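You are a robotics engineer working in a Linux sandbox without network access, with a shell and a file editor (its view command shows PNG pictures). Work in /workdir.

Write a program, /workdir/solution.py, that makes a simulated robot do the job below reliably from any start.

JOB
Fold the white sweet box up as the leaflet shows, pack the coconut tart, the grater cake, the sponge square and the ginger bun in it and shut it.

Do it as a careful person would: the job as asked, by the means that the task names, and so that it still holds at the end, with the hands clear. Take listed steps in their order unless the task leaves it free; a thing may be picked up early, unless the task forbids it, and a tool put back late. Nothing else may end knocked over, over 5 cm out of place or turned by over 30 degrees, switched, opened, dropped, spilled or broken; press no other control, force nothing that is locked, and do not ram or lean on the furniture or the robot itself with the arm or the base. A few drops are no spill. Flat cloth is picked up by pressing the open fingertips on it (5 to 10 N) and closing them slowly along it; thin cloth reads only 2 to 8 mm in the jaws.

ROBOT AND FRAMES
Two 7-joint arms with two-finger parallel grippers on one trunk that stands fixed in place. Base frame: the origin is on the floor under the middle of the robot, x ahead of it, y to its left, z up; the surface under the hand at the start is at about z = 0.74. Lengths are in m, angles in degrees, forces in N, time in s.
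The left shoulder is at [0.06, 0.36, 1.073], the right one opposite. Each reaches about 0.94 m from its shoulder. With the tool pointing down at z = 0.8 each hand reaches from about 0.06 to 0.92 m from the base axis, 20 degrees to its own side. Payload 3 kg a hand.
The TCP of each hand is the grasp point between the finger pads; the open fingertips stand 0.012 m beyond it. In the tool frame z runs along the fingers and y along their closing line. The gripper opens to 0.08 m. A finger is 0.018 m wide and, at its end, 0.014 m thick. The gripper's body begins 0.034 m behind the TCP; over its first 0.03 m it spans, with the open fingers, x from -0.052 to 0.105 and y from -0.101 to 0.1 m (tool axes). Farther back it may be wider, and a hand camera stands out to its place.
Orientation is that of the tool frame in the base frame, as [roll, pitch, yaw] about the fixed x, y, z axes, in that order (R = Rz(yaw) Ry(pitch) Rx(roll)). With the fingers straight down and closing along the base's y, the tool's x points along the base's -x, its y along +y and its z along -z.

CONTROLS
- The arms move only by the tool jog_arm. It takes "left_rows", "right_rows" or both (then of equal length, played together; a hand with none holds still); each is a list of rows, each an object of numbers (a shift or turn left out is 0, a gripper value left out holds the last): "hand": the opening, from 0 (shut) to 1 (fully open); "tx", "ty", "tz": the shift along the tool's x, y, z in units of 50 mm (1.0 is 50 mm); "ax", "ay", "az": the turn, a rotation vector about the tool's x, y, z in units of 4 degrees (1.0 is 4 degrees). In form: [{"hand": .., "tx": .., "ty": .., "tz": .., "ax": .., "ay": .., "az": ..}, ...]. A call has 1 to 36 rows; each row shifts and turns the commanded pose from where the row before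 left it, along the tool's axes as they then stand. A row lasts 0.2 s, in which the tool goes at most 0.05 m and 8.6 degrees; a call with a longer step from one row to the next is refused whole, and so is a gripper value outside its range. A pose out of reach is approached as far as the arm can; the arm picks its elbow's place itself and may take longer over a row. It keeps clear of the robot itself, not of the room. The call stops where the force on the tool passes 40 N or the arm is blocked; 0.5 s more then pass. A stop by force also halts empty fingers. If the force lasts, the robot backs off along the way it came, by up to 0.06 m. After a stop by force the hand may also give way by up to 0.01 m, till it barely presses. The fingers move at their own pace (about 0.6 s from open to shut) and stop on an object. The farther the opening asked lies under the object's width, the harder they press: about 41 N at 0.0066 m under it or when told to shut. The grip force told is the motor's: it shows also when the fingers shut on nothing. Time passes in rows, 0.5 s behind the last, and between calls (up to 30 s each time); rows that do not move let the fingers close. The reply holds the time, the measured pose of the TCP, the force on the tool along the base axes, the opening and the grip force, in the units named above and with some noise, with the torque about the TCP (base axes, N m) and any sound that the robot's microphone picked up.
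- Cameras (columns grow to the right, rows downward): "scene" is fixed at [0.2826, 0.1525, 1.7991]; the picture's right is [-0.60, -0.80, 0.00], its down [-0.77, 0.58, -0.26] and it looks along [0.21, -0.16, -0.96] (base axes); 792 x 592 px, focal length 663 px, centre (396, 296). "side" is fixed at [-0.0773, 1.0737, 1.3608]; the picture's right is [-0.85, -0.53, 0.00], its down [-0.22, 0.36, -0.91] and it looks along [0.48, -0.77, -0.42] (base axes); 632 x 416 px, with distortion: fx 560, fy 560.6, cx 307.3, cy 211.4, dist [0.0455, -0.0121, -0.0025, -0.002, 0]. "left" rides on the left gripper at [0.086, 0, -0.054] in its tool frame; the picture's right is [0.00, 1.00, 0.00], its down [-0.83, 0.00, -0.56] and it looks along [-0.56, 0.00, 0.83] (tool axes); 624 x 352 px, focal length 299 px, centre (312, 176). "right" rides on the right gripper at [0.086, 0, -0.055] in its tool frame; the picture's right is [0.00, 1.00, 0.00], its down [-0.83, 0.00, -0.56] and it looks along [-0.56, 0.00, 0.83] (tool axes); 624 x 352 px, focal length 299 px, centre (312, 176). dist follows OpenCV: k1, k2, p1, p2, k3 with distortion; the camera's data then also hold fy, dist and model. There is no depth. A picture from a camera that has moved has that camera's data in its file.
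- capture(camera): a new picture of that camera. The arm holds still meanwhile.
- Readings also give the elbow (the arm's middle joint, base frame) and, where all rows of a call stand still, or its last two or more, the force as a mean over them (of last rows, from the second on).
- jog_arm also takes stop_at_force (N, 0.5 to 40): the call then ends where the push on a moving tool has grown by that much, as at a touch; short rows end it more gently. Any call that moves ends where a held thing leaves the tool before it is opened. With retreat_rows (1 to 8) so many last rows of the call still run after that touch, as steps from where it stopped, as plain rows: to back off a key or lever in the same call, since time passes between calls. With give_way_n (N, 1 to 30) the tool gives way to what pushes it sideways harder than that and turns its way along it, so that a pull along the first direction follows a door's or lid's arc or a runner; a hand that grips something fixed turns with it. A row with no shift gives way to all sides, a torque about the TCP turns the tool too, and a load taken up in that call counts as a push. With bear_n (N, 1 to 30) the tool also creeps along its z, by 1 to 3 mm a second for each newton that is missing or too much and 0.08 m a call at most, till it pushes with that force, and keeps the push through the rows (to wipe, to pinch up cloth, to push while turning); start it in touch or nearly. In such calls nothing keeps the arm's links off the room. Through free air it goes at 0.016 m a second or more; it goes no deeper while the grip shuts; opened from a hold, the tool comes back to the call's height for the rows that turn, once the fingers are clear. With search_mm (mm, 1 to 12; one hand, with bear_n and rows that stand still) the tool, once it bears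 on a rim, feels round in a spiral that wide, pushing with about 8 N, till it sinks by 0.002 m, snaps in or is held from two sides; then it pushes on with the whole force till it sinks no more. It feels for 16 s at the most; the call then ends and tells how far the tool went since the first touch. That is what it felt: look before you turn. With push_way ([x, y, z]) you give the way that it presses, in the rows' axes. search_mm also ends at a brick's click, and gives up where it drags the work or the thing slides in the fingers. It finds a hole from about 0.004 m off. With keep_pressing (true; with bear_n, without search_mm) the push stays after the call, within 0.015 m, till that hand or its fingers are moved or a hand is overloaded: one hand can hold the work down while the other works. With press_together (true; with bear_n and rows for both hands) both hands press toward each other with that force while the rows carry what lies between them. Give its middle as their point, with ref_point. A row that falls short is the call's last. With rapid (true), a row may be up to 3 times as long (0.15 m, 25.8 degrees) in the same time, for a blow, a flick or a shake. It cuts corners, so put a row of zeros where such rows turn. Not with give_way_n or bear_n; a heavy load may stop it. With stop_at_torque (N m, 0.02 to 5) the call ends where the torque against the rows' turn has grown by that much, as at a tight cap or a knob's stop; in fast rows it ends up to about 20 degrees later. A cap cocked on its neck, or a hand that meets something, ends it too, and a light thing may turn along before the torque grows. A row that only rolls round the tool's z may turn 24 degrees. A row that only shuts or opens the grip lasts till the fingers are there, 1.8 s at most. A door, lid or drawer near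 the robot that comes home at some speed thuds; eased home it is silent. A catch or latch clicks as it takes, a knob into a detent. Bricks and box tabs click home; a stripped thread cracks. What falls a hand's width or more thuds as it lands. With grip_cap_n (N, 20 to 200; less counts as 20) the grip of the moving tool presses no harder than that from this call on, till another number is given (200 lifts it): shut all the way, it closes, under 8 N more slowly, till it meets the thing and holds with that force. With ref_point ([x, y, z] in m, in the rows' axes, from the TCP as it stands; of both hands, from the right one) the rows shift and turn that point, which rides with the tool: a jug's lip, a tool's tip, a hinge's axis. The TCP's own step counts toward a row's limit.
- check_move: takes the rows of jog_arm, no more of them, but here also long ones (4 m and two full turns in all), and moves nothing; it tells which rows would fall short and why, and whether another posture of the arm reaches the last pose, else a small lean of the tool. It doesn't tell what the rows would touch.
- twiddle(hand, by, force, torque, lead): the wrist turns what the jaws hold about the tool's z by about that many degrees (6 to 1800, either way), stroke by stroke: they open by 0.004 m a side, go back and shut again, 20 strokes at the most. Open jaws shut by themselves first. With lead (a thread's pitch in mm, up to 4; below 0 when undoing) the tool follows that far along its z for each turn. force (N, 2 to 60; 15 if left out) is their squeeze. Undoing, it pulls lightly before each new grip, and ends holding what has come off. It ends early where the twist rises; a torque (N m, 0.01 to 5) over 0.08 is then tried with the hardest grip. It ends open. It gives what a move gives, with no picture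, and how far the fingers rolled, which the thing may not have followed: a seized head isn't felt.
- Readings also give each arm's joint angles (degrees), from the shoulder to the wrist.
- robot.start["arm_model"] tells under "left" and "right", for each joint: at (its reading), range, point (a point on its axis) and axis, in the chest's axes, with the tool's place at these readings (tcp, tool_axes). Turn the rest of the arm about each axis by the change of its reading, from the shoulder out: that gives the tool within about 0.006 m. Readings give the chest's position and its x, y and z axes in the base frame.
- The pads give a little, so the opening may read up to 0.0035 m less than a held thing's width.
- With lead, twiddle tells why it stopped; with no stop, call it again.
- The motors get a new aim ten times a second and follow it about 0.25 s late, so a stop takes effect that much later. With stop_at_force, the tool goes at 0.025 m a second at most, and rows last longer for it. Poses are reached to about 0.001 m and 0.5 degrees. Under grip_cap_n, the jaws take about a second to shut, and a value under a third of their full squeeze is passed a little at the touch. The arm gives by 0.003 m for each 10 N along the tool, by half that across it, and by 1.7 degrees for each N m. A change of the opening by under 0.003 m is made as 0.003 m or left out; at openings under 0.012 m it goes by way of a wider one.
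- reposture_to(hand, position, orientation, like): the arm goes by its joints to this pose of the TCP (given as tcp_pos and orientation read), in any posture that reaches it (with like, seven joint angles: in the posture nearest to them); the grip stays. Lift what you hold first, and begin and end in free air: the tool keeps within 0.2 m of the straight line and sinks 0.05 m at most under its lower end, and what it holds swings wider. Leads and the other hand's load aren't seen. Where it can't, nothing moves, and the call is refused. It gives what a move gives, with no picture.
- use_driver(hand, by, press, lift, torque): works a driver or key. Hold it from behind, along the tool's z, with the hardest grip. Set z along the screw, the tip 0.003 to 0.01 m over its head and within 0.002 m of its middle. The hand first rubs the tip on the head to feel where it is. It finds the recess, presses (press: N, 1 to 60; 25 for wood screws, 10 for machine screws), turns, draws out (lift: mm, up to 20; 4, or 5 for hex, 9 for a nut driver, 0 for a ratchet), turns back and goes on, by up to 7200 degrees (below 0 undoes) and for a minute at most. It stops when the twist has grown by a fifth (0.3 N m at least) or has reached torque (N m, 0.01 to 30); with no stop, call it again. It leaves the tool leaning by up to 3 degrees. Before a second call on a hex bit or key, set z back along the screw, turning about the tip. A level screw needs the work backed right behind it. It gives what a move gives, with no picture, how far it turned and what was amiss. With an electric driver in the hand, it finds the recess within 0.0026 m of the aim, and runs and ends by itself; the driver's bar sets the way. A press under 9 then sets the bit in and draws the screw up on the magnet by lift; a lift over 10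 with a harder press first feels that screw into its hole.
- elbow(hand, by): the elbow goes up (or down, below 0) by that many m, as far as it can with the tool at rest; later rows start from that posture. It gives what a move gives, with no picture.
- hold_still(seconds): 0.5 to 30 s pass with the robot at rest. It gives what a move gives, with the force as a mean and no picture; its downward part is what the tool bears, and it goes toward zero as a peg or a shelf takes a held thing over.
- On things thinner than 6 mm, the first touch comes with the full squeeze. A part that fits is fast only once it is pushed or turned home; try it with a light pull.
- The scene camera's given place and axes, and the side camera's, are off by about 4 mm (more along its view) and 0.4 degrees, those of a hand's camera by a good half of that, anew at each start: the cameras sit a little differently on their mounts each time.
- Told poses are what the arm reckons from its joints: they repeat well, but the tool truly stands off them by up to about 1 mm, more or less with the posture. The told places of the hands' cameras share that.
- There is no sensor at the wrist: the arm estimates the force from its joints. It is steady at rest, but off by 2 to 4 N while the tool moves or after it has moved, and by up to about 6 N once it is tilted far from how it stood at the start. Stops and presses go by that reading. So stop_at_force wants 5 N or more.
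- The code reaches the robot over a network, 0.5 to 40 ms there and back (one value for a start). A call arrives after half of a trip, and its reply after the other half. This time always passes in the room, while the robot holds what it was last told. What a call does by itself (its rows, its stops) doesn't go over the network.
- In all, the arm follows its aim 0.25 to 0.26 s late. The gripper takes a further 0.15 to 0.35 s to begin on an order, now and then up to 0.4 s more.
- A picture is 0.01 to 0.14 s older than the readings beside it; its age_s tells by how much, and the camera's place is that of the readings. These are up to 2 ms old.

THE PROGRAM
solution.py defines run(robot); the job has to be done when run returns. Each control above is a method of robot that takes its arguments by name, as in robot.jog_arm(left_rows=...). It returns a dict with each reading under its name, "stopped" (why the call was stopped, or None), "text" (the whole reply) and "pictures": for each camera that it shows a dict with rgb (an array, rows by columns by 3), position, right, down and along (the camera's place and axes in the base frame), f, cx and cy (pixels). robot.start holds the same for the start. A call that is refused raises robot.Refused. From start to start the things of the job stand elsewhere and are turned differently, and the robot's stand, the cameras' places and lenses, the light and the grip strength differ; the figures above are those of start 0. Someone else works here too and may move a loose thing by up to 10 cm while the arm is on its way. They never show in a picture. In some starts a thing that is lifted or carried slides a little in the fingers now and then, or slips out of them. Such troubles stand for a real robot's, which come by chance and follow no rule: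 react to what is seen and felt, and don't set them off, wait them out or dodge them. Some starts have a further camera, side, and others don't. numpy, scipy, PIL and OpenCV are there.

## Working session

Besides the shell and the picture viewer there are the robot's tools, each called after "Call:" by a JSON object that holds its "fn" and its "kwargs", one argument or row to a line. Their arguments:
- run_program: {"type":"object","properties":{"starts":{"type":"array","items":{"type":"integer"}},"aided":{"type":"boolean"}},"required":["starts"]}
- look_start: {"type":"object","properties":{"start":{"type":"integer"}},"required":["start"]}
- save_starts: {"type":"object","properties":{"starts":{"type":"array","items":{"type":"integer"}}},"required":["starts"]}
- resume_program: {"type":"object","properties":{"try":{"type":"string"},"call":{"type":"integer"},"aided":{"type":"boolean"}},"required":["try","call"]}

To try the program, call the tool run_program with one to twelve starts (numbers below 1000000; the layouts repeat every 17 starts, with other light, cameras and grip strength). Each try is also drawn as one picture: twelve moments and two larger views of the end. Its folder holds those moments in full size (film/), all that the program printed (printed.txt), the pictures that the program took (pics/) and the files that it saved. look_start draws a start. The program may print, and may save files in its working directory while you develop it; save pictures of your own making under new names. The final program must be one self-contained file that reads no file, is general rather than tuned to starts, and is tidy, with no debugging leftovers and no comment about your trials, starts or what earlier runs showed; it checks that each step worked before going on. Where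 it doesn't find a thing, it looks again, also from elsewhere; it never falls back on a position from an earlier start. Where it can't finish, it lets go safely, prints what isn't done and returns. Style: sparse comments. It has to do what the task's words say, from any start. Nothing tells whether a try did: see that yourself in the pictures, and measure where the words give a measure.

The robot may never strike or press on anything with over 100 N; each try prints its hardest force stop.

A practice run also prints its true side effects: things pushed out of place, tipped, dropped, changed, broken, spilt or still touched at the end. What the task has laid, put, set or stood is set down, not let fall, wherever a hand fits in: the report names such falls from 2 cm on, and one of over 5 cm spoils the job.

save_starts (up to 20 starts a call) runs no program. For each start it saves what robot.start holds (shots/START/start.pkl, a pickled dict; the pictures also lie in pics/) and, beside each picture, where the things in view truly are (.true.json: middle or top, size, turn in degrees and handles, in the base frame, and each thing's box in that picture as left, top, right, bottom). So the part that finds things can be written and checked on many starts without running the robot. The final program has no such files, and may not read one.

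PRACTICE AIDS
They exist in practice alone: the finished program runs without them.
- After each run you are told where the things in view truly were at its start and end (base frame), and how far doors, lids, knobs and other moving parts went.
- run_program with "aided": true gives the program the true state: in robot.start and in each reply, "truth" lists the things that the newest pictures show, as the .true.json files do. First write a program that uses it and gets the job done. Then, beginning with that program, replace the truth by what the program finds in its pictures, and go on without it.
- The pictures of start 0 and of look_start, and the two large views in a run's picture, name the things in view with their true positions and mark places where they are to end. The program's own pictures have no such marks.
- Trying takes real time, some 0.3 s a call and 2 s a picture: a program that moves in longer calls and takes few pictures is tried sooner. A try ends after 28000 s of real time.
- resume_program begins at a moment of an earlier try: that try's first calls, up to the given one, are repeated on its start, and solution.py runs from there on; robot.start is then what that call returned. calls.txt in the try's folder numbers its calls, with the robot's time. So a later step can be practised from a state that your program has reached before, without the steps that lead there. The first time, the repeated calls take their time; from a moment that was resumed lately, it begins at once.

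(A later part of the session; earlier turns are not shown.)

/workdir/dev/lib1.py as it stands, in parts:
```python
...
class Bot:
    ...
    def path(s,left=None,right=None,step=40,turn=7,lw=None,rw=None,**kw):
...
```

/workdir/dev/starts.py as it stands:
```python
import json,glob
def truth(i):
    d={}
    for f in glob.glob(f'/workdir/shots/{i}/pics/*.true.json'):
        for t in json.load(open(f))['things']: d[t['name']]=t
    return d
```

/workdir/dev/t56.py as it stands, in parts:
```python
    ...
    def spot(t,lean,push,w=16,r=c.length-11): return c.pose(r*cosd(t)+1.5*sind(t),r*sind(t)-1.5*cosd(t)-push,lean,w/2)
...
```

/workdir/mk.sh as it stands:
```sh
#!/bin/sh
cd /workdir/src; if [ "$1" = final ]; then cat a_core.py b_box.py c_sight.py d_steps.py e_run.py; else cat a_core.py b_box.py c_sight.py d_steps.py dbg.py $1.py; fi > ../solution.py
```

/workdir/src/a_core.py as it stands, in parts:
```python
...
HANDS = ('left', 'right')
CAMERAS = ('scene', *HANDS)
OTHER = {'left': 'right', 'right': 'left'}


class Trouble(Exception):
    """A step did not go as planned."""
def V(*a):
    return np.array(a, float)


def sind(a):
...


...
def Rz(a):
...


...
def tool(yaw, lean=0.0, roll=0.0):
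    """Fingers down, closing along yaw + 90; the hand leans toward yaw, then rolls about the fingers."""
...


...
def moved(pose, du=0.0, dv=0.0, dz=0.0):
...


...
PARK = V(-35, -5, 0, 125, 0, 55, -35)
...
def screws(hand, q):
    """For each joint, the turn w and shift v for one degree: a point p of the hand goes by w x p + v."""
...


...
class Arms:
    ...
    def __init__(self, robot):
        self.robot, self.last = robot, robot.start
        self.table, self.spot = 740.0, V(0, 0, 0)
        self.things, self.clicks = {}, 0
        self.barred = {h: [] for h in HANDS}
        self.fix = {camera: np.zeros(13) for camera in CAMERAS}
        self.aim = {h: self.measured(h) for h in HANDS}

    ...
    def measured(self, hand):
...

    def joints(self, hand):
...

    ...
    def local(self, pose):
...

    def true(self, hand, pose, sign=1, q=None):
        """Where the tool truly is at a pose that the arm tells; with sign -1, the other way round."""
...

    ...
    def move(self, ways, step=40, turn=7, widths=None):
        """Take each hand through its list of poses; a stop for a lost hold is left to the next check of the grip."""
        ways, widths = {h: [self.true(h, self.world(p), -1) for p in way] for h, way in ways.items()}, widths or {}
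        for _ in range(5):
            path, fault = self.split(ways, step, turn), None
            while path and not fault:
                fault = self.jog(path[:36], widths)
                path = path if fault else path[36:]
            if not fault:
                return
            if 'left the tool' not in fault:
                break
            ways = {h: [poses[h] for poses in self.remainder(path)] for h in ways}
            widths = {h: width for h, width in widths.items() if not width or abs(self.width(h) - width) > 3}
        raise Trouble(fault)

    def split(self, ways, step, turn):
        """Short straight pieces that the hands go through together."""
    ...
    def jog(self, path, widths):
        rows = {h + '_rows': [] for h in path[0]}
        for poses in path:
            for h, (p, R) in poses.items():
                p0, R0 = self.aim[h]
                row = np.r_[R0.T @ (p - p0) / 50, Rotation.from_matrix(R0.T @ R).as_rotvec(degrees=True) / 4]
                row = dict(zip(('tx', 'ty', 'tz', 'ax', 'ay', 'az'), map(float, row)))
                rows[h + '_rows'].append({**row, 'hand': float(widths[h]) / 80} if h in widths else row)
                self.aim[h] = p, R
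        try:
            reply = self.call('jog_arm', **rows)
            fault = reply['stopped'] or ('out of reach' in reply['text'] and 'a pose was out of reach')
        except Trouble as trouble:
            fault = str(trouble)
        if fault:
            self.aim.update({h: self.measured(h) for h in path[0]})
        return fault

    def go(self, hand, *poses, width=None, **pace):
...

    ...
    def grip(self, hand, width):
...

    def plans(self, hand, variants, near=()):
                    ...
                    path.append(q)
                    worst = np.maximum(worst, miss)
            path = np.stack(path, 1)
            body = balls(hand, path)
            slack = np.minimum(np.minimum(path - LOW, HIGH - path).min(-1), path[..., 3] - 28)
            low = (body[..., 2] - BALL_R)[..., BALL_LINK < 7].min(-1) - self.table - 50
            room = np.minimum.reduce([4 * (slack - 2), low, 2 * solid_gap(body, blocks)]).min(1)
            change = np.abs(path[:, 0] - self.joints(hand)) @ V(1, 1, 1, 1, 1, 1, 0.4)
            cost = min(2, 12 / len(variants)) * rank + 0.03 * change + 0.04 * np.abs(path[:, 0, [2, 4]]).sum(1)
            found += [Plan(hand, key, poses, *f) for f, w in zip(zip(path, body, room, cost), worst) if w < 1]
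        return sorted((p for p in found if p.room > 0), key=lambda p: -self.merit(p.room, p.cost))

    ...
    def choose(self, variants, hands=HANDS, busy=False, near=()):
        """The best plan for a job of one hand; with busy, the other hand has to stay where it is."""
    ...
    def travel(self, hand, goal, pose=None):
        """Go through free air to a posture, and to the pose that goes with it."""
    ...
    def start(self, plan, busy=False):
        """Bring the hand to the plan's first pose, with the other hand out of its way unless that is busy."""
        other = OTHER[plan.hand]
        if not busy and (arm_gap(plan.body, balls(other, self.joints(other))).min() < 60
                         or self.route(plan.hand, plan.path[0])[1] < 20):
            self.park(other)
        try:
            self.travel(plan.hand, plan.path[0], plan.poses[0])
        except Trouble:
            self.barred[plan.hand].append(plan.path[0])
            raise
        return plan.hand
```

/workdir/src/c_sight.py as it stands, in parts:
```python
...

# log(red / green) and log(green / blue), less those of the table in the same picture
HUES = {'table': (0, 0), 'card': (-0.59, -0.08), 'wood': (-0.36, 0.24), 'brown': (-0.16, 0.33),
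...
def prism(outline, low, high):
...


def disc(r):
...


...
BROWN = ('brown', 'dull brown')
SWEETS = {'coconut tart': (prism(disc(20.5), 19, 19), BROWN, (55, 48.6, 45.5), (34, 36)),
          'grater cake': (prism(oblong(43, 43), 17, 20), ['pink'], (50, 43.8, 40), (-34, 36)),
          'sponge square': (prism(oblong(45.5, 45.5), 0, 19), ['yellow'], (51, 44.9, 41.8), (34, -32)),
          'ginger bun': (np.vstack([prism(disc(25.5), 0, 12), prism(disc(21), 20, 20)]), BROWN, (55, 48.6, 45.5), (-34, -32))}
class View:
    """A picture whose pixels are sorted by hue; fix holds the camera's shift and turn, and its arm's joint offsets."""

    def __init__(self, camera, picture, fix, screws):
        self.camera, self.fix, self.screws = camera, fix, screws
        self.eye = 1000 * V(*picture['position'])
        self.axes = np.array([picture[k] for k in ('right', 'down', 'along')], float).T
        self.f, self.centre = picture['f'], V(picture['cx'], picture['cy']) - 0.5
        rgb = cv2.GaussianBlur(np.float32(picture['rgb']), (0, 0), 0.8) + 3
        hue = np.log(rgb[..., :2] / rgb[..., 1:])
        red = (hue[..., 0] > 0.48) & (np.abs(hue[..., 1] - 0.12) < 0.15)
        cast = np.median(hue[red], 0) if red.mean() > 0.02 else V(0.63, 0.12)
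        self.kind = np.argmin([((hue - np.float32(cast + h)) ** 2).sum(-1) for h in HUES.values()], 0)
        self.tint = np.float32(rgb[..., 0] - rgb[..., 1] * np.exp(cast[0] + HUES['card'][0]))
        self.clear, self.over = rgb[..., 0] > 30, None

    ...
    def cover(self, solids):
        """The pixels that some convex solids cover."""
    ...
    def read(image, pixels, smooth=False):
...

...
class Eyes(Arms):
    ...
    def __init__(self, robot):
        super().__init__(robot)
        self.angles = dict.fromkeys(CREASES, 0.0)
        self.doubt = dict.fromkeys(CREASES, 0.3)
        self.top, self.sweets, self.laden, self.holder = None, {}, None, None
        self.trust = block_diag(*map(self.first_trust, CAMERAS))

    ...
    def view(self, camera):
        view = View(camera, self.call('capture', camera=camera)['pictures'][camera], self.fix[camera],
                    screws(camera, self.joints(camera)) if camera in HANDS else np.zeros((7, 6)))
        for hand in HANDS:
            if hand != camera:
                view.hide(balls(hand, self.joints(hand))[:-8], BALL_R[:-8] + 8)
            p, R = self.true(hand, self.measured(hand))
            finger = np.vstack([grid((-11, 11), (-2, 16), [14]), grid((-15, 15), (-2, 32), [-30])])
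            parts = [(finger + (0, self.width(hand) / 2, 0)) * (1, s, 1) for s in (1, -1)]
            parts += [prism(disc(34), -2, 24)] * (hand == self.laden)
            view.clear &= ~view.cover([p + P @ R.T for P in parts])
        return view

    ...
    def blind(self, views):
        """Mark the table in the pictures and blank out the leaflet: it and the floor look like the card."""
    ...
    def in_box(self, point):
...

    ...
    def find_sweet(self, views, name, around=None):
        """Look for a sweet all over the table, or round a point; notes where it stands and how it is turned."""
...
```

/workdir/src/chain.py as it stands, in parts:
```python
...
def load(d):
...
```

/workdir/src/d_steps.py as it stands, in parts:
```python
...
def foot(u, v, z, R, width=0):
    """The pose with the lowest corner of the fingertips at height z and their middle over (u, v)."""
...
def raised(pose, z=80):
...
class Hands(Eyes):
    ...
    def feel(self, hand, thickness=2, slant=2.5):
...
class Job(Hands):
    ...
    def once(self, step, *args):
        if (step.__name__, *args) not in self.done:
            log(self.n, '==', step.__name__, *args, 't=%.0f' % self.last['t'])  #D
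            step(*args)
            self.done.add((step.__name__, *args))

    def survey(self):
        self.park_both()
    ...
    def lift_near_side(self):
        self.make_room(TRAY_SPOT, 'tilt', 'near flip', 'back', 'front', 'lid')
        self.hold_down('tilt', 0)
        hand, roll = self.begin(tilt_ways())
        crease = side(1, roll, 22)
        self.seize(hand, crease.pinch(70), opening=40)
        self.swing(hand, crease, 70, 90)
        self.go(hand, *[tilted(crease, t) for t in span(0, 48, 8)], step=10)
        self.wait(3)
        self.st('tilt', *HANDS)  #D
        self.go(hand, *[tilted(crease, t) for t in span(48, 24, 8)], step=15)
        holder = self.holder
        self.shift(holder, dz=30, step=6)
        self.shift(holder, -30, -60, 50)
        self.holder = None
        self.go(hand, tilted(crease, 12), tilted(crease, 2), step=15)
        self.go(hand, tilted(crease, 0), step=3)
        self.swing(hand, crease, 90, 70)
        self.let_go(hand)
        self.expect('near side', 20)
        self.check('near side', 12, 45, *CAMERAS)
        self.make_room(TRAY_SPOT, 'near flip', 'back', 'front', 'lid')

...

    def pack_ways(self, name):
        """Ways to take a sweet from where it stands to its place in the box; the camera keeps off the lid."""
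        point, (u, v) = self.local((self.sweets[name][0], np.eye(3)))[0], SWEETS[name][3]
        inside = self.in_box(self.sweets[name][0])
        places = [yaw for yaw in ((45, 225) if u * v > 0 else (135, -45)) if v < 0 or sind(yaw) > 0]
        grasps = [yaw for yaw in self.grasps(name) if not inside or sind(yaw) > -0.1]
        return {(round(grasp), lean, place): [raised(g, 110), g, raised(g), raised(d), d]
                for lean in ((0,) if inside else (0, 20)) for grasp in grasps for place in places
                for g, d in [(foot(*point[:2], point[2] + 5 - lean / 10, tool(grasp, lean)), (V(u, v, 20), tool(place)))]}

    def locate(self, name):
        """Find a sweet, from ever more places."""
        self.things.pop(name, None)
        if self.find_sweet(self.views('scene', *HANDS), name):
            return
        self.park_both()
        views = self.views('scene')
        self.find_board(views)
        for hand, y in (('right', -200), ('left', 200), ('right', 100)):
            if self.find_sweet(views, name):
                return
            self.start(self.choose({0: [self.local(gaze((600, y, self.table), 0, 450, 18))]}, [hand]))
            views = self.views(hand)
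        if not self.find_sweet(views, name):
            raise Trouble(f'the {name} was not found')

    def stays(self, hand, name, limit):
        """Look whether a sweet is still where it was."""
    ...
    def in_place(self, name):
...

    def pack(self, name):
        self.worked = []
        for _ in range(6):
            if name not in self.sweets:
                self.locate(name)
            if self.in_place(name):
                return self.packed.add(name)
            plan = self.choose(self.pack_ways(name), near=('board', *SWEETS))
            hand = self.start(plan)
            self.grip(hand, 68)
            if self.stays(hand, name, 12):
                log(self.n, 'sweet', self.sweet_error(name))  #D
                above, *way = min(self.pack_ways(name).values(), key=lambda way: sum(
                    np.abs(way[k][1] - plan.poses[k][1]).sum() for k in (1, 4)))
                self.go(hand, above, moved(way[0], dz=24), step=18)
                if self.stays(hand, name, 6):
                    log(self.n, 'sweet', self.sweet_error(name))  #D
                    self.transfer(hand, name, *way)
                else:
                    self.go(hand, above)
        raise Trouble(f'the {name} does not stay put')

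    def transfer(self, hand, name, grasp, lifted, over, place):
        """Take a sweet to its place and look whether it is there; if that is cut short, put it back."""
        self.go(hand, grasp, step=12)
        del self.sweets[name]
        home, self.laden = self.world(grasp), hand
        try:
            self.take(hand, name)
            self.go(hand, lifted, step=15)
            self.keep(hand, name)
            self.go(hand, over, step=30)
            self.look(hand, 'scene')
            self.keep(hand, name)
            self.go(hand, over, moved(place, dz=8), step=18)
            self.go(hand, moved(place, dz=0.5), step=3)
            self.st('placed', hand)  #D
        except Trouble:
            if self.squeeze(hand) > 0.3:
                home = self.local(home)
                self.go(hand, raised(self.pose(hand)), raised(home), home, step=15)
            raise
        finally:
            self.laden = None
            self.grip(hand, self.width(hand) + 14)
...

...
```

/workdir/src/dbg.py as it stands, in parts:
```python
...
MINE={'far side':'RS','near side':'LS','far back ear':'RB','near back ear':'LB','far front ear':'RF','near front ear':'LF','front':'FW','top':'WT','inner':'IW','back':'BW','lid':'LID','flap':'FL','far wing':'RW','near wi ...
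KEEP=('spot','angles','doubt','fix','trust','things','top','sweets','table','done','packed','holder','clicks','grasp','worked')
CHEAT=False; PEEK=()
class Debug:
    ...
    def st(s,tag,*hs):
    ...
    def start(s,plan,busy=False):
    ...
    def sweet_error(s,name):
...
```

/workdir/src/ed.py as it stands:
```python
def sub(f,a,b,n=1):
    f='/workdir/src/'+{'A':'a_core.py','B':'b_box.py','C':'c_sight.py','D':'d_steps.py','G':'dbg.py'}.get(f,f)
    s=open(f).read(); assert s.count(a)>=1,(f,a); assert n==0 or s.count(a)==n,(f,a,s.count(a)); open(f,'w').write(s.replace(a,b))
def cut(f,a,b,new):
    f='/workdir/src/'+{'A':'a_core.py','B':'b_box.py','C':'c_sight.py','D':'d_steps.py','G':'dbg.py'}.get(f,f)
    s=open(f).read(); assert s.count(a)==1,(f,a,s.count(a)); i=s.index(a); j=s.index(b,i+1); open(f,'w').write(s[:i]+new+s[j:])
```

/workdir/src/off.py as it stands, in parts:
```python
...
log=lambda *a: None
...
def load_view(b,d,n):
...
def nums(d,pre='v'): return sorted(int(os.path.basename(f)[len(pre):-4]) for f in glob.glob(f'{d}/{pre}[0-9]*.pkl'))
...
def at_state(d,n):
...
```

```bash
cd /workdir; cat src/vs.py src/es.py; python src/vs.py runs/109_start1 667 'ginger bun' 670 672
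```

```text
# vs.py dir state name n...: redo find_sweet on saved views and draw it
import sys; sys.path.insert(0,'/workdir/src')
from off import *
d,s,name=sys.argv[1],int(sys.argv[2]),sys.argv[3]
out=[]
for n in map(int,sys.argv[4:]):
    b=at_state(d,s); v=b.blind([load_view(b,d,n)])[0]
    p=b.true(v.camera,b.measured(v.camera))[0] if v.camera!='scene' else b.sweets[name][0]
    ok=b.find_sweet([v],name,p); print(ok,b.sweets.get(name))
    im=v.rgb[...,::-1].copy(); pal=np.uint8([(0,0,160),(255,255,255),(80,160,200),(0,200,255),(255,0,255),(0,255,255),(30,70,120),(0,0,0),(0,255,0)])
    km=pal[v.kind]; km[~v.clear]//=3
    if ok:
        P=b.sweets[name][0]+SWEETS[name][0]@Rz(b.sweets[name][1]).T
        cv2.polylines(im,[cv2.convexHull(np.int32(v.project(P)[0]))],True,(0,255,0),1)
    out.append(np.hstack([im,km]))
cv2.imwrite('/tmp/m.png',np.vstack(out))
# es.py: check find_sweet on saved runs
import sys,re; sys.path.insert(0,'/workdir/src')
from off import *
import off
notes=[]
off.log=lambda *a: notes.append(a[3:])
for d in sys.argv[1:]:
    i=int(d.split('start')[1])%17; T=truth(i); L=open(d+'/log.txt').read()
    ns=nums(d,'state')
    if ns[0]==0:
      for sel in ([0],[0,1,2]):
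        b=at_state(d,ns[1]); b.sweets={}; vs=nums(d)[:3]; views=b.blind([load_view(b,d,vs[k]) for k in sel]); out=[]
        for name in SWEETS:
            notes.clear(); ok=b.find_sweet(views,name)
            e=np.linalg.norm(b.sweets[name][0][:2]-1000*V(*T[name]['centre'][:2])) if ok else -1
            out.append(f"{e:.0f}"+(str([tuple(map(float,n[1:])) for n in notes]) if SWEETS[name][1] is BROWN else ''))
        print(d[5:],len(sel),*out)
    for m in re.finditer(r"(\d+) sweet \('([a-z ]+)'",L):
        n,name=int(m[1]),m[2]; b=at_state(d,max(k for k in ns if k<n)); v=b.blind([load_view(b,d,n)])
        p=b.true(v[0].camera,b.measured(v[0].camera))[0]; notes.clear(); ok=b.find_sweet(v,name,p)
        print('   ',n,name,ok,b.in_box(p) or ok and b.sweets[name][0][:2]-1000*V(*T[name]['centre'][:2]),[tuple(map(float,n)) for n in notes])
True (array([ 643.9, -250.9,  752. ]), np.float64(-0.0))
False (array([ 644., -252.,  752.]), np.float64(-0.0))
```

View /tmp/m.png

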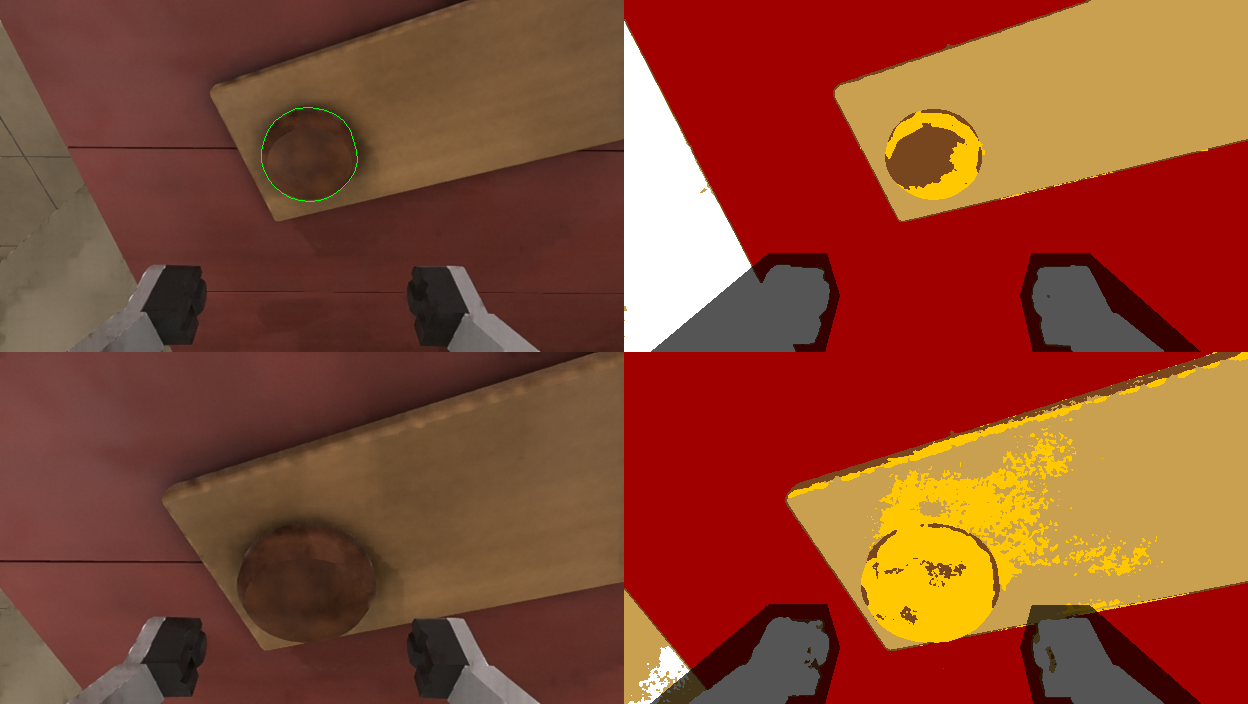

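```bash
cd /workdir; cat src/off.py; cat > /tmp/h.py <<'EOF'
import sys; sys.path.insert(0,'/workdir/src')
from off import *
import glob
for d in sorted(glob.glob('runs/109_*')):
    R={}
    for n in nums(d):
        l,c,pic=pickle.load(open(f'{d}/v{n}.pkl','rb'))
        rgb=cv2.GaussianBlur(np.float32(cv2.imdecode(pic['rgb'],1)),(0,0),.8)+3
        hue=np.log(rgb[...,:2]/rgb[...,1:])
        red=(hue[...,0]>.48)&(abs(hue[...,1]-.12)<.15)
        if red.mean()<.02: continue
        cast=np.median(hue[red],0)
        wood=(abs(hue[...,0]-.29)<.1)&(abs(hue[...,1]-.38)<.12)
        card=(abs(hue-.04).max(-1)<.1)&(rgb[...,1]>150)
        f=lambda m: np.median(hue[m],0) if m.mean()>.02 else (np.nan,np.nan)
        R.setdefault(c,[]).append(np.r_[cast,f(wood),f(card)])
    for c,a in R.items():
        a=np.array(a)
        np.set_printoptions(precision=0)
        print(d[9:],c[0],len(a),'med',(100*np.nanmedian(a,0)),'lo',100*(np.nanmin(a,0)-np.nanmedian(a,0)),'hi',100*(np.nanmax(a,0)-np.nanmedian(a,0)))
EOF
python /tmp/h.py 2>/dev/null
```

```text
import sys,pickle,time,json,os; sys.path.insert(0,'/workdir/dev')
os.environ['OPENBLAS_NUM_THREADS']='1'
from starts import truth
for f in ('a_core','b_box','c_sight','d_steps'):
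    if os.path.exists(f'/workdir/src/{f}.py'): exec(compile(open(f'/workdir/src/{f}.py').read(),f'/workdir/src/{f}.py','exec'))
np.set_printoptions(suppress=True, precision=1, linewidth=200)
BOX=[(533,143,5),(382,224,-16),(517,191,50),(500,208,-7),(650,253,14),(615,233,-31),(603,341,6),(593,156,24),(594,172,26),(636,156,10),(635,219,5),(574,115,11),(570,195,19),(597,219,11),(564,172,41),(601,178,-2),(609,234,-19)]
log=lambda *a: None
def bot(i,cls=None):
    class R:
        start=pickle.load(open(f'/workdir/shots/{i}/start.pkl','rb'))
        Refused=KeyError
        def capture(camera): return R.start
    return (cls or Eyes)(R)
def draw(b,view,rgb,k=2,reach=3):
    im=rgb[...,::-1].copy(); im[~view.clear]//=2; im=cv2.resize(im,None,fx=k,fy=k,interpolation=cv2.INTER_CUBIC)
    T=b.rim(np.r_[b.spot,list(b.angles.values())][None]); pts=np.einsum('nij,nkj->nki',T[0,RIM_PANEL],RIM)
    for P in b.solids(b.angles):
        n=len(P)//2; cv2.polylines(im,[np.int32((view.project(P[n:])[0]+.5)*k*8)],True,(255,200,0),1,cv2.LINE_AA,3)
    i,p,nr,sc,_=view.outline(pts,b.solids(b.angles))
    if len(i):
      m=view.edges(p,nr,np.clip(reach*sc,2,22))
      for q,n,d,s in zip(p,nr,m,sc):
        col=(255,0,255) if np.isnan(d) else (0,255,0) if abs(d/s)<2.5*np.hypot(.7,.5/s) else (0,255,255)
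        cv2.circle(im,tuple(map(int,(q+.5+n*np.nan_to_num(d))*k)),2,col,-1)
    return im
import glob
def load_view(b,d,n):
    last,camera,pic=pickle.load(open(f'{d}/v{n}.pkl','rb')); pic=dict(pic); pic['rgb']=cv2.imdecode(pic['rgb'],1)
    class R:
        Refused=KeyError
        def capture(camera): return {**last,'text':'','pictures':{camera:pic}}
    b.robot=R; v=b.view(camera); v.rgb=pic['rgb']; v.n=n; return v
def nums(d,pre='v'): return sorted(int(os.path.basename(f)[len(pre):-4]) for f in glob.glob(f'{d}/{pre}[0-9]*.pkl'))
def restore(st):
    b=bot(0,Job)
    for k,v in st.items(): setattr(b,k,v)
    b.fix={c:np.r_[f,np.zeros(13-len(f))] for c,f in b.fix.items()}
    return b
def show(b,views,k=1,cols=2,reach=3,out='/tmp/m.png'):
    ims=[draw(b,v,v.rgb,k,reach) for v in views]; H=max(a.shape[0] for a in ims); W=max(a.shape[1] for a in ims)
    ims=[cv2.copyMakeBorder(a,0,H-a.shape[0],0,W-a.shape[1],0) for a in ims]
    while len(ims)%cols: ims.append(ims[0]*0)
    cv2.imwrite(out,np.vstack([np.hstack(ims[i:i+cols]) for i in range(0,len(ims),cols)]))
def at_state(d,n):
    st,aim,*last=pickle.load(open(f'{d}/state{n}.pkl','rb')); b=restore(st)
    if last: b.last=last[0]
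    else: load_view(b,d,max(k for k in nums(d) if k<=n))
    b.aim=aim; return b
start1 s 47 med [64. 12. 29. 38.  5.  3.] lo [-1. -1. -1. -1. -0. -1.] hi [1. 0. 2. 5. 0. 2.]
start1 l 67 med [61. 10. 24. 33.  2.  3.] lo [-9. -4. -0. -2. -2. -4.] hi [3. 2. 3. 4. 3. 3.]
start1 r 116 med [64. 12. 30. 42.  5.  5.] lo [ -8.  -4.  -6. -10.  -1.  -5.] hi [6. 5. 1. 1. 0. 2.]
start12 s 32 med [58.  6. 21. 35. -2. -2.] lo [-1. -1.  0.  0. -0. -1.] hi [1. 1. 0. 0. 1. 1.]
start12 l 47 med [55.  3. nan nan -5. -4.] lo [-3. -4. nan nan -1. -1.] hi [ 4.  3. nan nan  3.  5.]
start12 r 65 med [63.  5. 28. 34.  4.  0.] lo [-4. -4. -5. -3. -1. -2.] hi [ 6.  4.  1. 10.  2.  2.]
start13 s 30 med [59. 11. nan nan  1.  5.] lo [-1. -0. nan nan -1. -1.] hi [ 0.  0. nan nan  2.  1.]
start13 l 46 med [65. 10. 27. 34.  5.  4.] lo [-11.  -2.   0.   0.  -2.  -3.] hi [4. 2. 0. 0. 3. 1.]
start13 r 65 med [66.  9. 29. 39.  6.  3.] lo [-8. -3. -5. -5. -1. -6.] hi [16.  3.  1.  5.  6.  6.]
start14 s 30 med [63. 15. 28. 42.  4.  8.] lo [-1. -0. -2. -0. -0. -1.] hi [1. 0. 0. 1. 2. 1.]
start14 l 50 med [62. 14. 27. 39.  4.  7.] lo [-10.  -4.  -1.  -3.  -3.  -4.] hi [5. 3. 1. 4. 4. 2.]
start14 r 65 med [63. 16. 27. 45.  3.  8.] lo [-9. -3. -5. -7. -1. -1.] hi [6. 3. 1. 2. 2. 1.]
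start15 s 32 med [59. 13. 25. 40.  1.  6.] lo [-1. -0. -1. -0. -0. -1.] hi [1. 0. 0. 1. 3. 1.]
start15 l 55 med [61. 10. 24. 38.  1.  4.] lo [-10.  -3.  -1.  -4.  -1.  -3.] hi [3. 2. 0. 1. 4. 1.]
start15 r 74 med [64. 12. 30. 41.  5.  5.] lo [-7. -4. -7. -7. -1. -1.] hi [6. 3. 1. 2. 6. 7.]
start16 s 30 med [63. 14. 27. 42.  5.  7.] lo [-1. -0.  0.  0. -0. -1.] hi [1. 0. 0. 0. 1. 1.]
start16 l 48 med [63. 13. 28. 43.  5.  6.] lo [-11.  -4.   0.   0.  -2.  -3.] hi [6. 3. 0. 0. 3. 1.]
start16 r 58 med [65. 12. 28. 40.  3.  5.] lo [-7. -1. -4. -4. -2. -4.] hi [5. 3. 3. 6. 0. 1.]
start4 s 32 med [62.  8. nan nan  0. -1.] lo [-1. -1. nan nan -0. -1.] hi [ 1.  1. nan nan  1.  1.]
start4 l 59 med [64. 12. 29. 37.  5.  4.] lo [-11.  -4.  -4.  -1.  -1.  -9.] hi [4. 2. 0. 6. 7. 5.]
start4 r 49 med [61.  5. 25. 35.  1. -0.] lo [-8. -2. -2. -2. -2. -2.] hi [5. 5. 1. 3. 0. 1.]
start6 s 32 med [59. 12. 24. 40.  3.  6.] lo [-1. -0. -0. -0. -1. -1.] hi [0. 0. 1. 1. 2. 1.]
start6 l 58 med [63. 11. 28. 41.  3.  5.] lo [-10.  -5.  -3.  -7.  -2.  -3.] hi [5. 3. 1. 2. 2. 1.]
start6 r 47 med [62. 10. 27. 39.  4.  6.] lo [-6. -3. -4. -6. -1. -4.] hi [4. 4. 2. 5. 3. 4.]
start7 s 35 med [69. 11. 30. 40.  8.  3.] lo [-0. -0. -0. -0. -0. -1.] hi [0. 0. 0. 0. 1. 1.]
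start7 l 53 med [63. 11. 24. 31.  5.  4.] lo [-11.  -5.   0.   0.  -1.  -1.] hi [4. 3. 0. 0. 6. 6.]
start7 r 71 med [64. 13. 28. 42.  5.  7.] lo [-11.  -3.  -5.  -5.  -3.  -6.] hi [5. 3. 2. 4. 3. 2.]
```

```bash
cd /workdir; PYTHONPATH=src python - <<'EOF'
from ed import *
sub('C','''    """A picture whose pixels are sorted by hue; fix holds the camera's shift and turn, and its arm's joint offsets."""

    def __init__(self, camera, picture, fix, screws):''','''    """A picture whose pixels are sorted by hue.

    fix holds the camera's shift and turn and its arm's joint offsets, casts the table's hue in its pictures so far."""

    def __init__(self, camera, picture, fix, screws, casts):''')
sub('C',"""        cast = np.median(hue[red], 0) if red.mean() > 0.02 else V(0.63, 0.12)
""","""        if red.mean() > 0.02:
            casts.append(np.median(hue[red], 0))
        cast = np.median(casts, 0)
""")
sub('C',"screws(camera, self.joints(camera)) if camera in HANDS else np.zeros((7, 6)))","screws(camera, self.joints(camera)) if camera in HANDS else np.zeros((7, 6)), self.casts[camera])")
sub('C',"        self.trust = block_diag(*map","        self.casts = {camera: [V(0.63, 0.11)] for camera in CAMERAS}\n        self.trust = block_diag(*map")
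sub('C',"less those of the table in the same picture","less those of the table as the same camera sees it")
sub('G',"KEEP=('spot',","KEEP=('casts','spot',")
sub('A',"""            if 'left the tool' not in fault:
                break""","""            if 'left the tool' not in fault and fault != SHORT_OF_IT:
                break""")
sub('A',"""        raise Trouble(fault)

    def split""","""        for hand in ways if fault == SHORT_OF_IT else ():
            self.barred[hand].append(self.begun[hand])
        raise Trouble(fault)

    def split""")
sub('A',"and 'a pose was out of reach')","and SHORT_OF_IT)")
sub('A',"OTHER = {'left': 'right', 'right': 'left'}\n","OTHER = {'left': 'right', 'right': 'left'}\nSHORT_OF_IT = 'a pose was out of reach'\n")
sub('A',"        self.barred = {h: [] for h in HANDS}\n","        self.barred, self.begun = {h: [] for h in HANDS}, dict.fromkeys(HANDS, PARK)\n")
sub('A',"""        try:
            self.travel(plan.hand, plan.path[0], plan.poses[0])""","""        self.begun[plan.hand] = plan.path[0]
        try:
            self.travel(plan.hand, plan.path[0], plan.poses[0])""")
sub('A',"""            cost = min(2, 12 / len(variants)) * rank + 0.03 * change + 0.04 * np.abs(path[:, 0, [2, 4]]).sum(1)
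""","""            cost = (min(2, 12 / len(variants)) * rank + 0.03 * change + 0.04 * np.abs(path[:, 0, [2, 4]]).sum(1)
                    + 0.5 * np.maximum(0, 50 - path[..., 3].min(1)))
""")
sub('D',"""            self.done.add((step.__name__, *args))
""","""            self.done.add((step.__name__, *args))
            self.barred = {hand: [] for hand in HANDS}
""")
cut('D','    def pack_ways(self','    def locate(self','''    def pack_way(self, name, grasp, lean, place):
        """The poses that take a sweet to its place in the box; a square one is gripped by the sides next to `grasp`."""
        point, turn = self.sweets[name]
        u, v, z = self.local((point, np.eye(3)))[0]
        if SWEETS[name][1] is not BROWN:
            grasp += (turn - self.spot[2] - grasp + 45) % 90 - 45
        here, there = foot(u, v, z + 5 - lean / 10, tool(grasp, lean)), (V(*SWEETS[name][3], 20), tool(place))
        return [raised(here, 110), here, raised(here), raised(there), there]

    def pack_ways(self, name):
        """Ways to pack a sweet; the camera keeps off the lid."""
        inside, (u, v) = self.in_box(self.sweets[name][0]), SWEETS[name][3]
        places = [yaw for yaw in ((45, 225) if u * v > 0 else (135, -45)) if v < 0 or sind(yaw) > 0]
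        grasps = [yaw for yaw in self.grasps(name) if not inside or sind(yaw) > -0.1]
        return {(grasp, lean, place): self.pack_way(name, grasp, lean, place)
                for lean in ((0,) if inside else (0, 20)) for grasp in grasps for place in places}

''')
cut('D','    def pack(self','    def transfer(self','''    def pack(self, name):
        """Look at a sweet from above and again from close by, then take it; two like looks from above also do."""
        self.worked, before = [], np.inf
        for _ in range(7):
            if name not in self.sweets:
                self.locate(name)
            if self.in_place(name):
                return self.packed.add(name)
            plan = self.choose(self.pack_ways(name), near=('board', *SWEETS))
            hand = self.start(plan)
            self.grip(hand, 68)
            if self.stays(hand, name, 12):
                log(self.n, 'sweet', self.sweet_error(name))  #D
                point, (above, *way) = self.sweets[name][0], self.pack_way(name, *plan.key)
                self.go(hand, above, moved(way[0], dz=24), step=18)
                if self.stays(hand, name, 6) or np.linalg.norm(point - before) < 4:
                    self.transfer(hand, name, *way)
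                else:
                    self.go(hand, above)
                before = point
        raise Trouble(f'the {name} does not stay put')

''')
sub('D',"        del self.sweets[name]\n","        self.sweets.pop(name, None)\n")
sub('D',"""        self.st('tilt', *HANDS)  #D
""","""        self.st('tilt', *HANDS)  #D
        self.feel(hand)
""")
EOF
cat > /tmp/h2.py <<'EOF'
import sys,re; sys.path.insert(0,'/workdir/src')
from off import *
import off
notes=[]
off.log=lambda *a: notes.append(a[3:])
def castsof(d):
    R={c:[] for c in CAMERAS}
    for n in nums(d)[::3]:
        l,c,pic=pickle.load(open(f'{d}/v{n}.pkl','rb'))
        rgb=cv2.GaussianBlur(np.float32(cv2.imdecode(pic['rgb'],1)),(0,0),.8)+3
        hue=np.log(rgb[...,:2]/rgb[...,1:]); red=(hue[...,0]>.48)&(abs(hue[...,1]-.12)<.15)
        if red.mean()>.02: R[c].append(np.median(hue[red],0))
    return R
S={}
for d in sorted(glob.glob('runs/109_*')):
    i=int(d.split('start')[1])%17; T=truth(i); L=open(d+'/log.txt').read(); ns=nums(d,'state'); C=castsof(d); out=[]
    for m in re.finditer(r"(\d+) sweet \('([a-z ]+)'",L):
        n,name=int(m[1]),m[2]; b=at_state(d,max(k for k in ns if k<n)); b.casts=C; v=b.blind([load_view(b,d,n)])
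        p=b.true(v[0].camera,b.measured(v[0].camera))[0]; notes.clear(); ok=b.find_sweet(v,name,p)
        e=np.linalg.norm(b.sweets[name][0][:2]-1000*V(*T[name]['centre'][:2]))
        out.append(f"{name[:2]}{'' if ok else '!!'}:"+('in' if b.in_box(p) else f'{e:.1f}')+'/'+'/'.join('%.0f'%(100*x) for x in notes[-1][1:]))
        if ok:
            w=v[0]; rgb=cv2.GaussianBlur(np.float32(w.rgb),(0,0),.8)+3; hue=np.log(rgb[...,:2]/rgb[...,1:])-np.median(C[w.camera],0)
            q,t=b.sweets[name]; sh=SWEETS[name][0]@Rz(t).T
            inn=w.cover([q+sh*(.85,.85,1)])&w.clear; S.setdefault(name,[]).append(hue[inn][::5])
            if not b.in_box(p):
                o=w.cover([q+sh*(1.9,1.9,1)])&~w.cover([q+prism(disc(34),0,20)])&w.clear&(hue[...,1]>.13); S.setdefault('board',[]).append(hue[o][::5])
    print(d[9:],*out[:14])
np.set_printoptions(precision=2)
for k,a in S.items():
    print(k,*np.percentile(np.vstack(a),[2,16,50,84,98],axis=0).T,'medians',*np.percentile([np.median(x,0) for x in a if len(x)],[0,50,100],axis=0).T)
pickle.dump(S,open('/tmp/S.pkl','wb'))
EOF
python /tmp/h2.py
```

```text
start1 co:2.0/99/13 co:2.4/100/20 co:in/100/11 gr:1.8/93/2 gr:3.2/92/6 gr:in/94/4 sp:0.7/95/0 sp:1.0/93/0 sp:in/92/0 gi:0.2/96/4 gi:0.1/96/3 gi:0.2/96/3 gi:0.3/96/3 gi:0.6/96/2
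start12 co:0.9/100/14 co:1.6/100/14 co:in/100/9 gr:1.9/93/3 gr:2.7/93/6 gr:in/93/0 sp:0.7/94/2 sp:1.6/96/1 sp:in/89/0 gi:1.6/97/1 gi:1.6/94/2 gi:in/93/0
start13 co:0.9/100/9 co:2.1/100/7 co:in/100/9 gr:0.3/94/3 gr:1.8/96/1 gr:in/94/3 sp:1.1/93/4 sp:2.2/96/2 sp:in/90/0 gi:0.9/98/0 gi:0.6/96/0 gi:in/91/0
start14 co:0.6/100/11 co:2.2/100/11 co:in/99/11 gr:0.7/95/3 gr:1.1/96/2 gr:in/95/4 sp:2.1/96/5 sp:2.1/96/1 sp:in/96/1 gi:0.9/95/3 gi:0.9/94/3 gi:in/96/0
start15 co:1.3/100/16 co:2.6/100/17 co:in/100/13 gr:0.0/95/4 gr:1.1/98/3 gr:in/95/4 sp:2.6/94/4 sp:1.7/96/2 sp:in/92/1 gi:0.2/96/2 gi:1.0/95/4 gi:in/93/0
start16 co:2.0/100/12 co:3.5/100/12 co:in/98/4 gr:2.0/93/2 gr:4.0/92/5 gr:in/94/3 sp:0.5/95/0 sp:0.4/93/0 sp:in/90/0 gi:0.3/96/1 gi:0.9/93/4 gi:in/96/0
start4 co:2.0/100/12 co:2.1/100/13 co:in/100/13 gr:2.4/93/3 gr:3.7/92/6 gr:in/93/2 sp:1.0/94/0 sp:1.5/91/0 sp:in/90/2 gi:1.3/95/1 gi:1.5/92/2 gi:in/92/0
start6 co:1.2/100/16 co:3.1/100/15 co:in/100/12 gr:0.7/94/3 gr:2.8/94/0 gr:in/93/3 sp:2.1/94/4 sp:2.1/95/2 sp:in/90/0 gi:0.6/96/1 gi:1.2/93/1 gi:in/93/0
start7 co:0.6/100/11 co:2.0/100/13 co:in/100/11 gr:1.0/93/3 gr:2.0/93/6 gr:in/93/3 sp:1.5/96/1 sp:1.8/95/2 sp:1.2/96/4 sp:1.6/96/1 sp:in/93/0 gi:1.8/97/2 gi:2.3/94/4 gi:in/92/0
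coconut tart [-0.18 -0.16 -0.14 -0.12 -0.1 ] [0.31 0.36 0.41 0.46 0.51] medians [-0.16 -0.14 -0.11] [0.36 0.41 0.46]
board [-0.38 -0.36 -0.34 -0.32 -0.2 ] [0.19 0.26 0.3  0.33 0.36] medians [-0.37 -0.34 -0.32] [0.25 0.3  0.34]
grater cake [0.08 0.11 0.14 0.18 0.21] [-0.41 -0.39 -0.36 -0.34 -0.3 ] medians [0.11 0.14 0.18] [-0.39 -0.36 -0.32]
sponge square [-0.37 -0.35 -0.32 -0.29 -0.26] [0.54 0.68 0.76 0.81 0.86] medians [-0.35 -0.32 -0.29] [0.62 0.77 0.8 ]
ginger bun [-0.23 -0.21 -0.17 -0.14 -0.1 ] [0.14 0.18 0.24 0.3  0.35] medians [-0.2  -0.18 -0.15] [0.19 0.23 0.29]
```

```bash
cd /workdir; ./mk.sh t_all; echo TRIES=4 >> solution.py; python -m pyflakes solution.py 2>/dev/null | head
```

```text
(no output)
```

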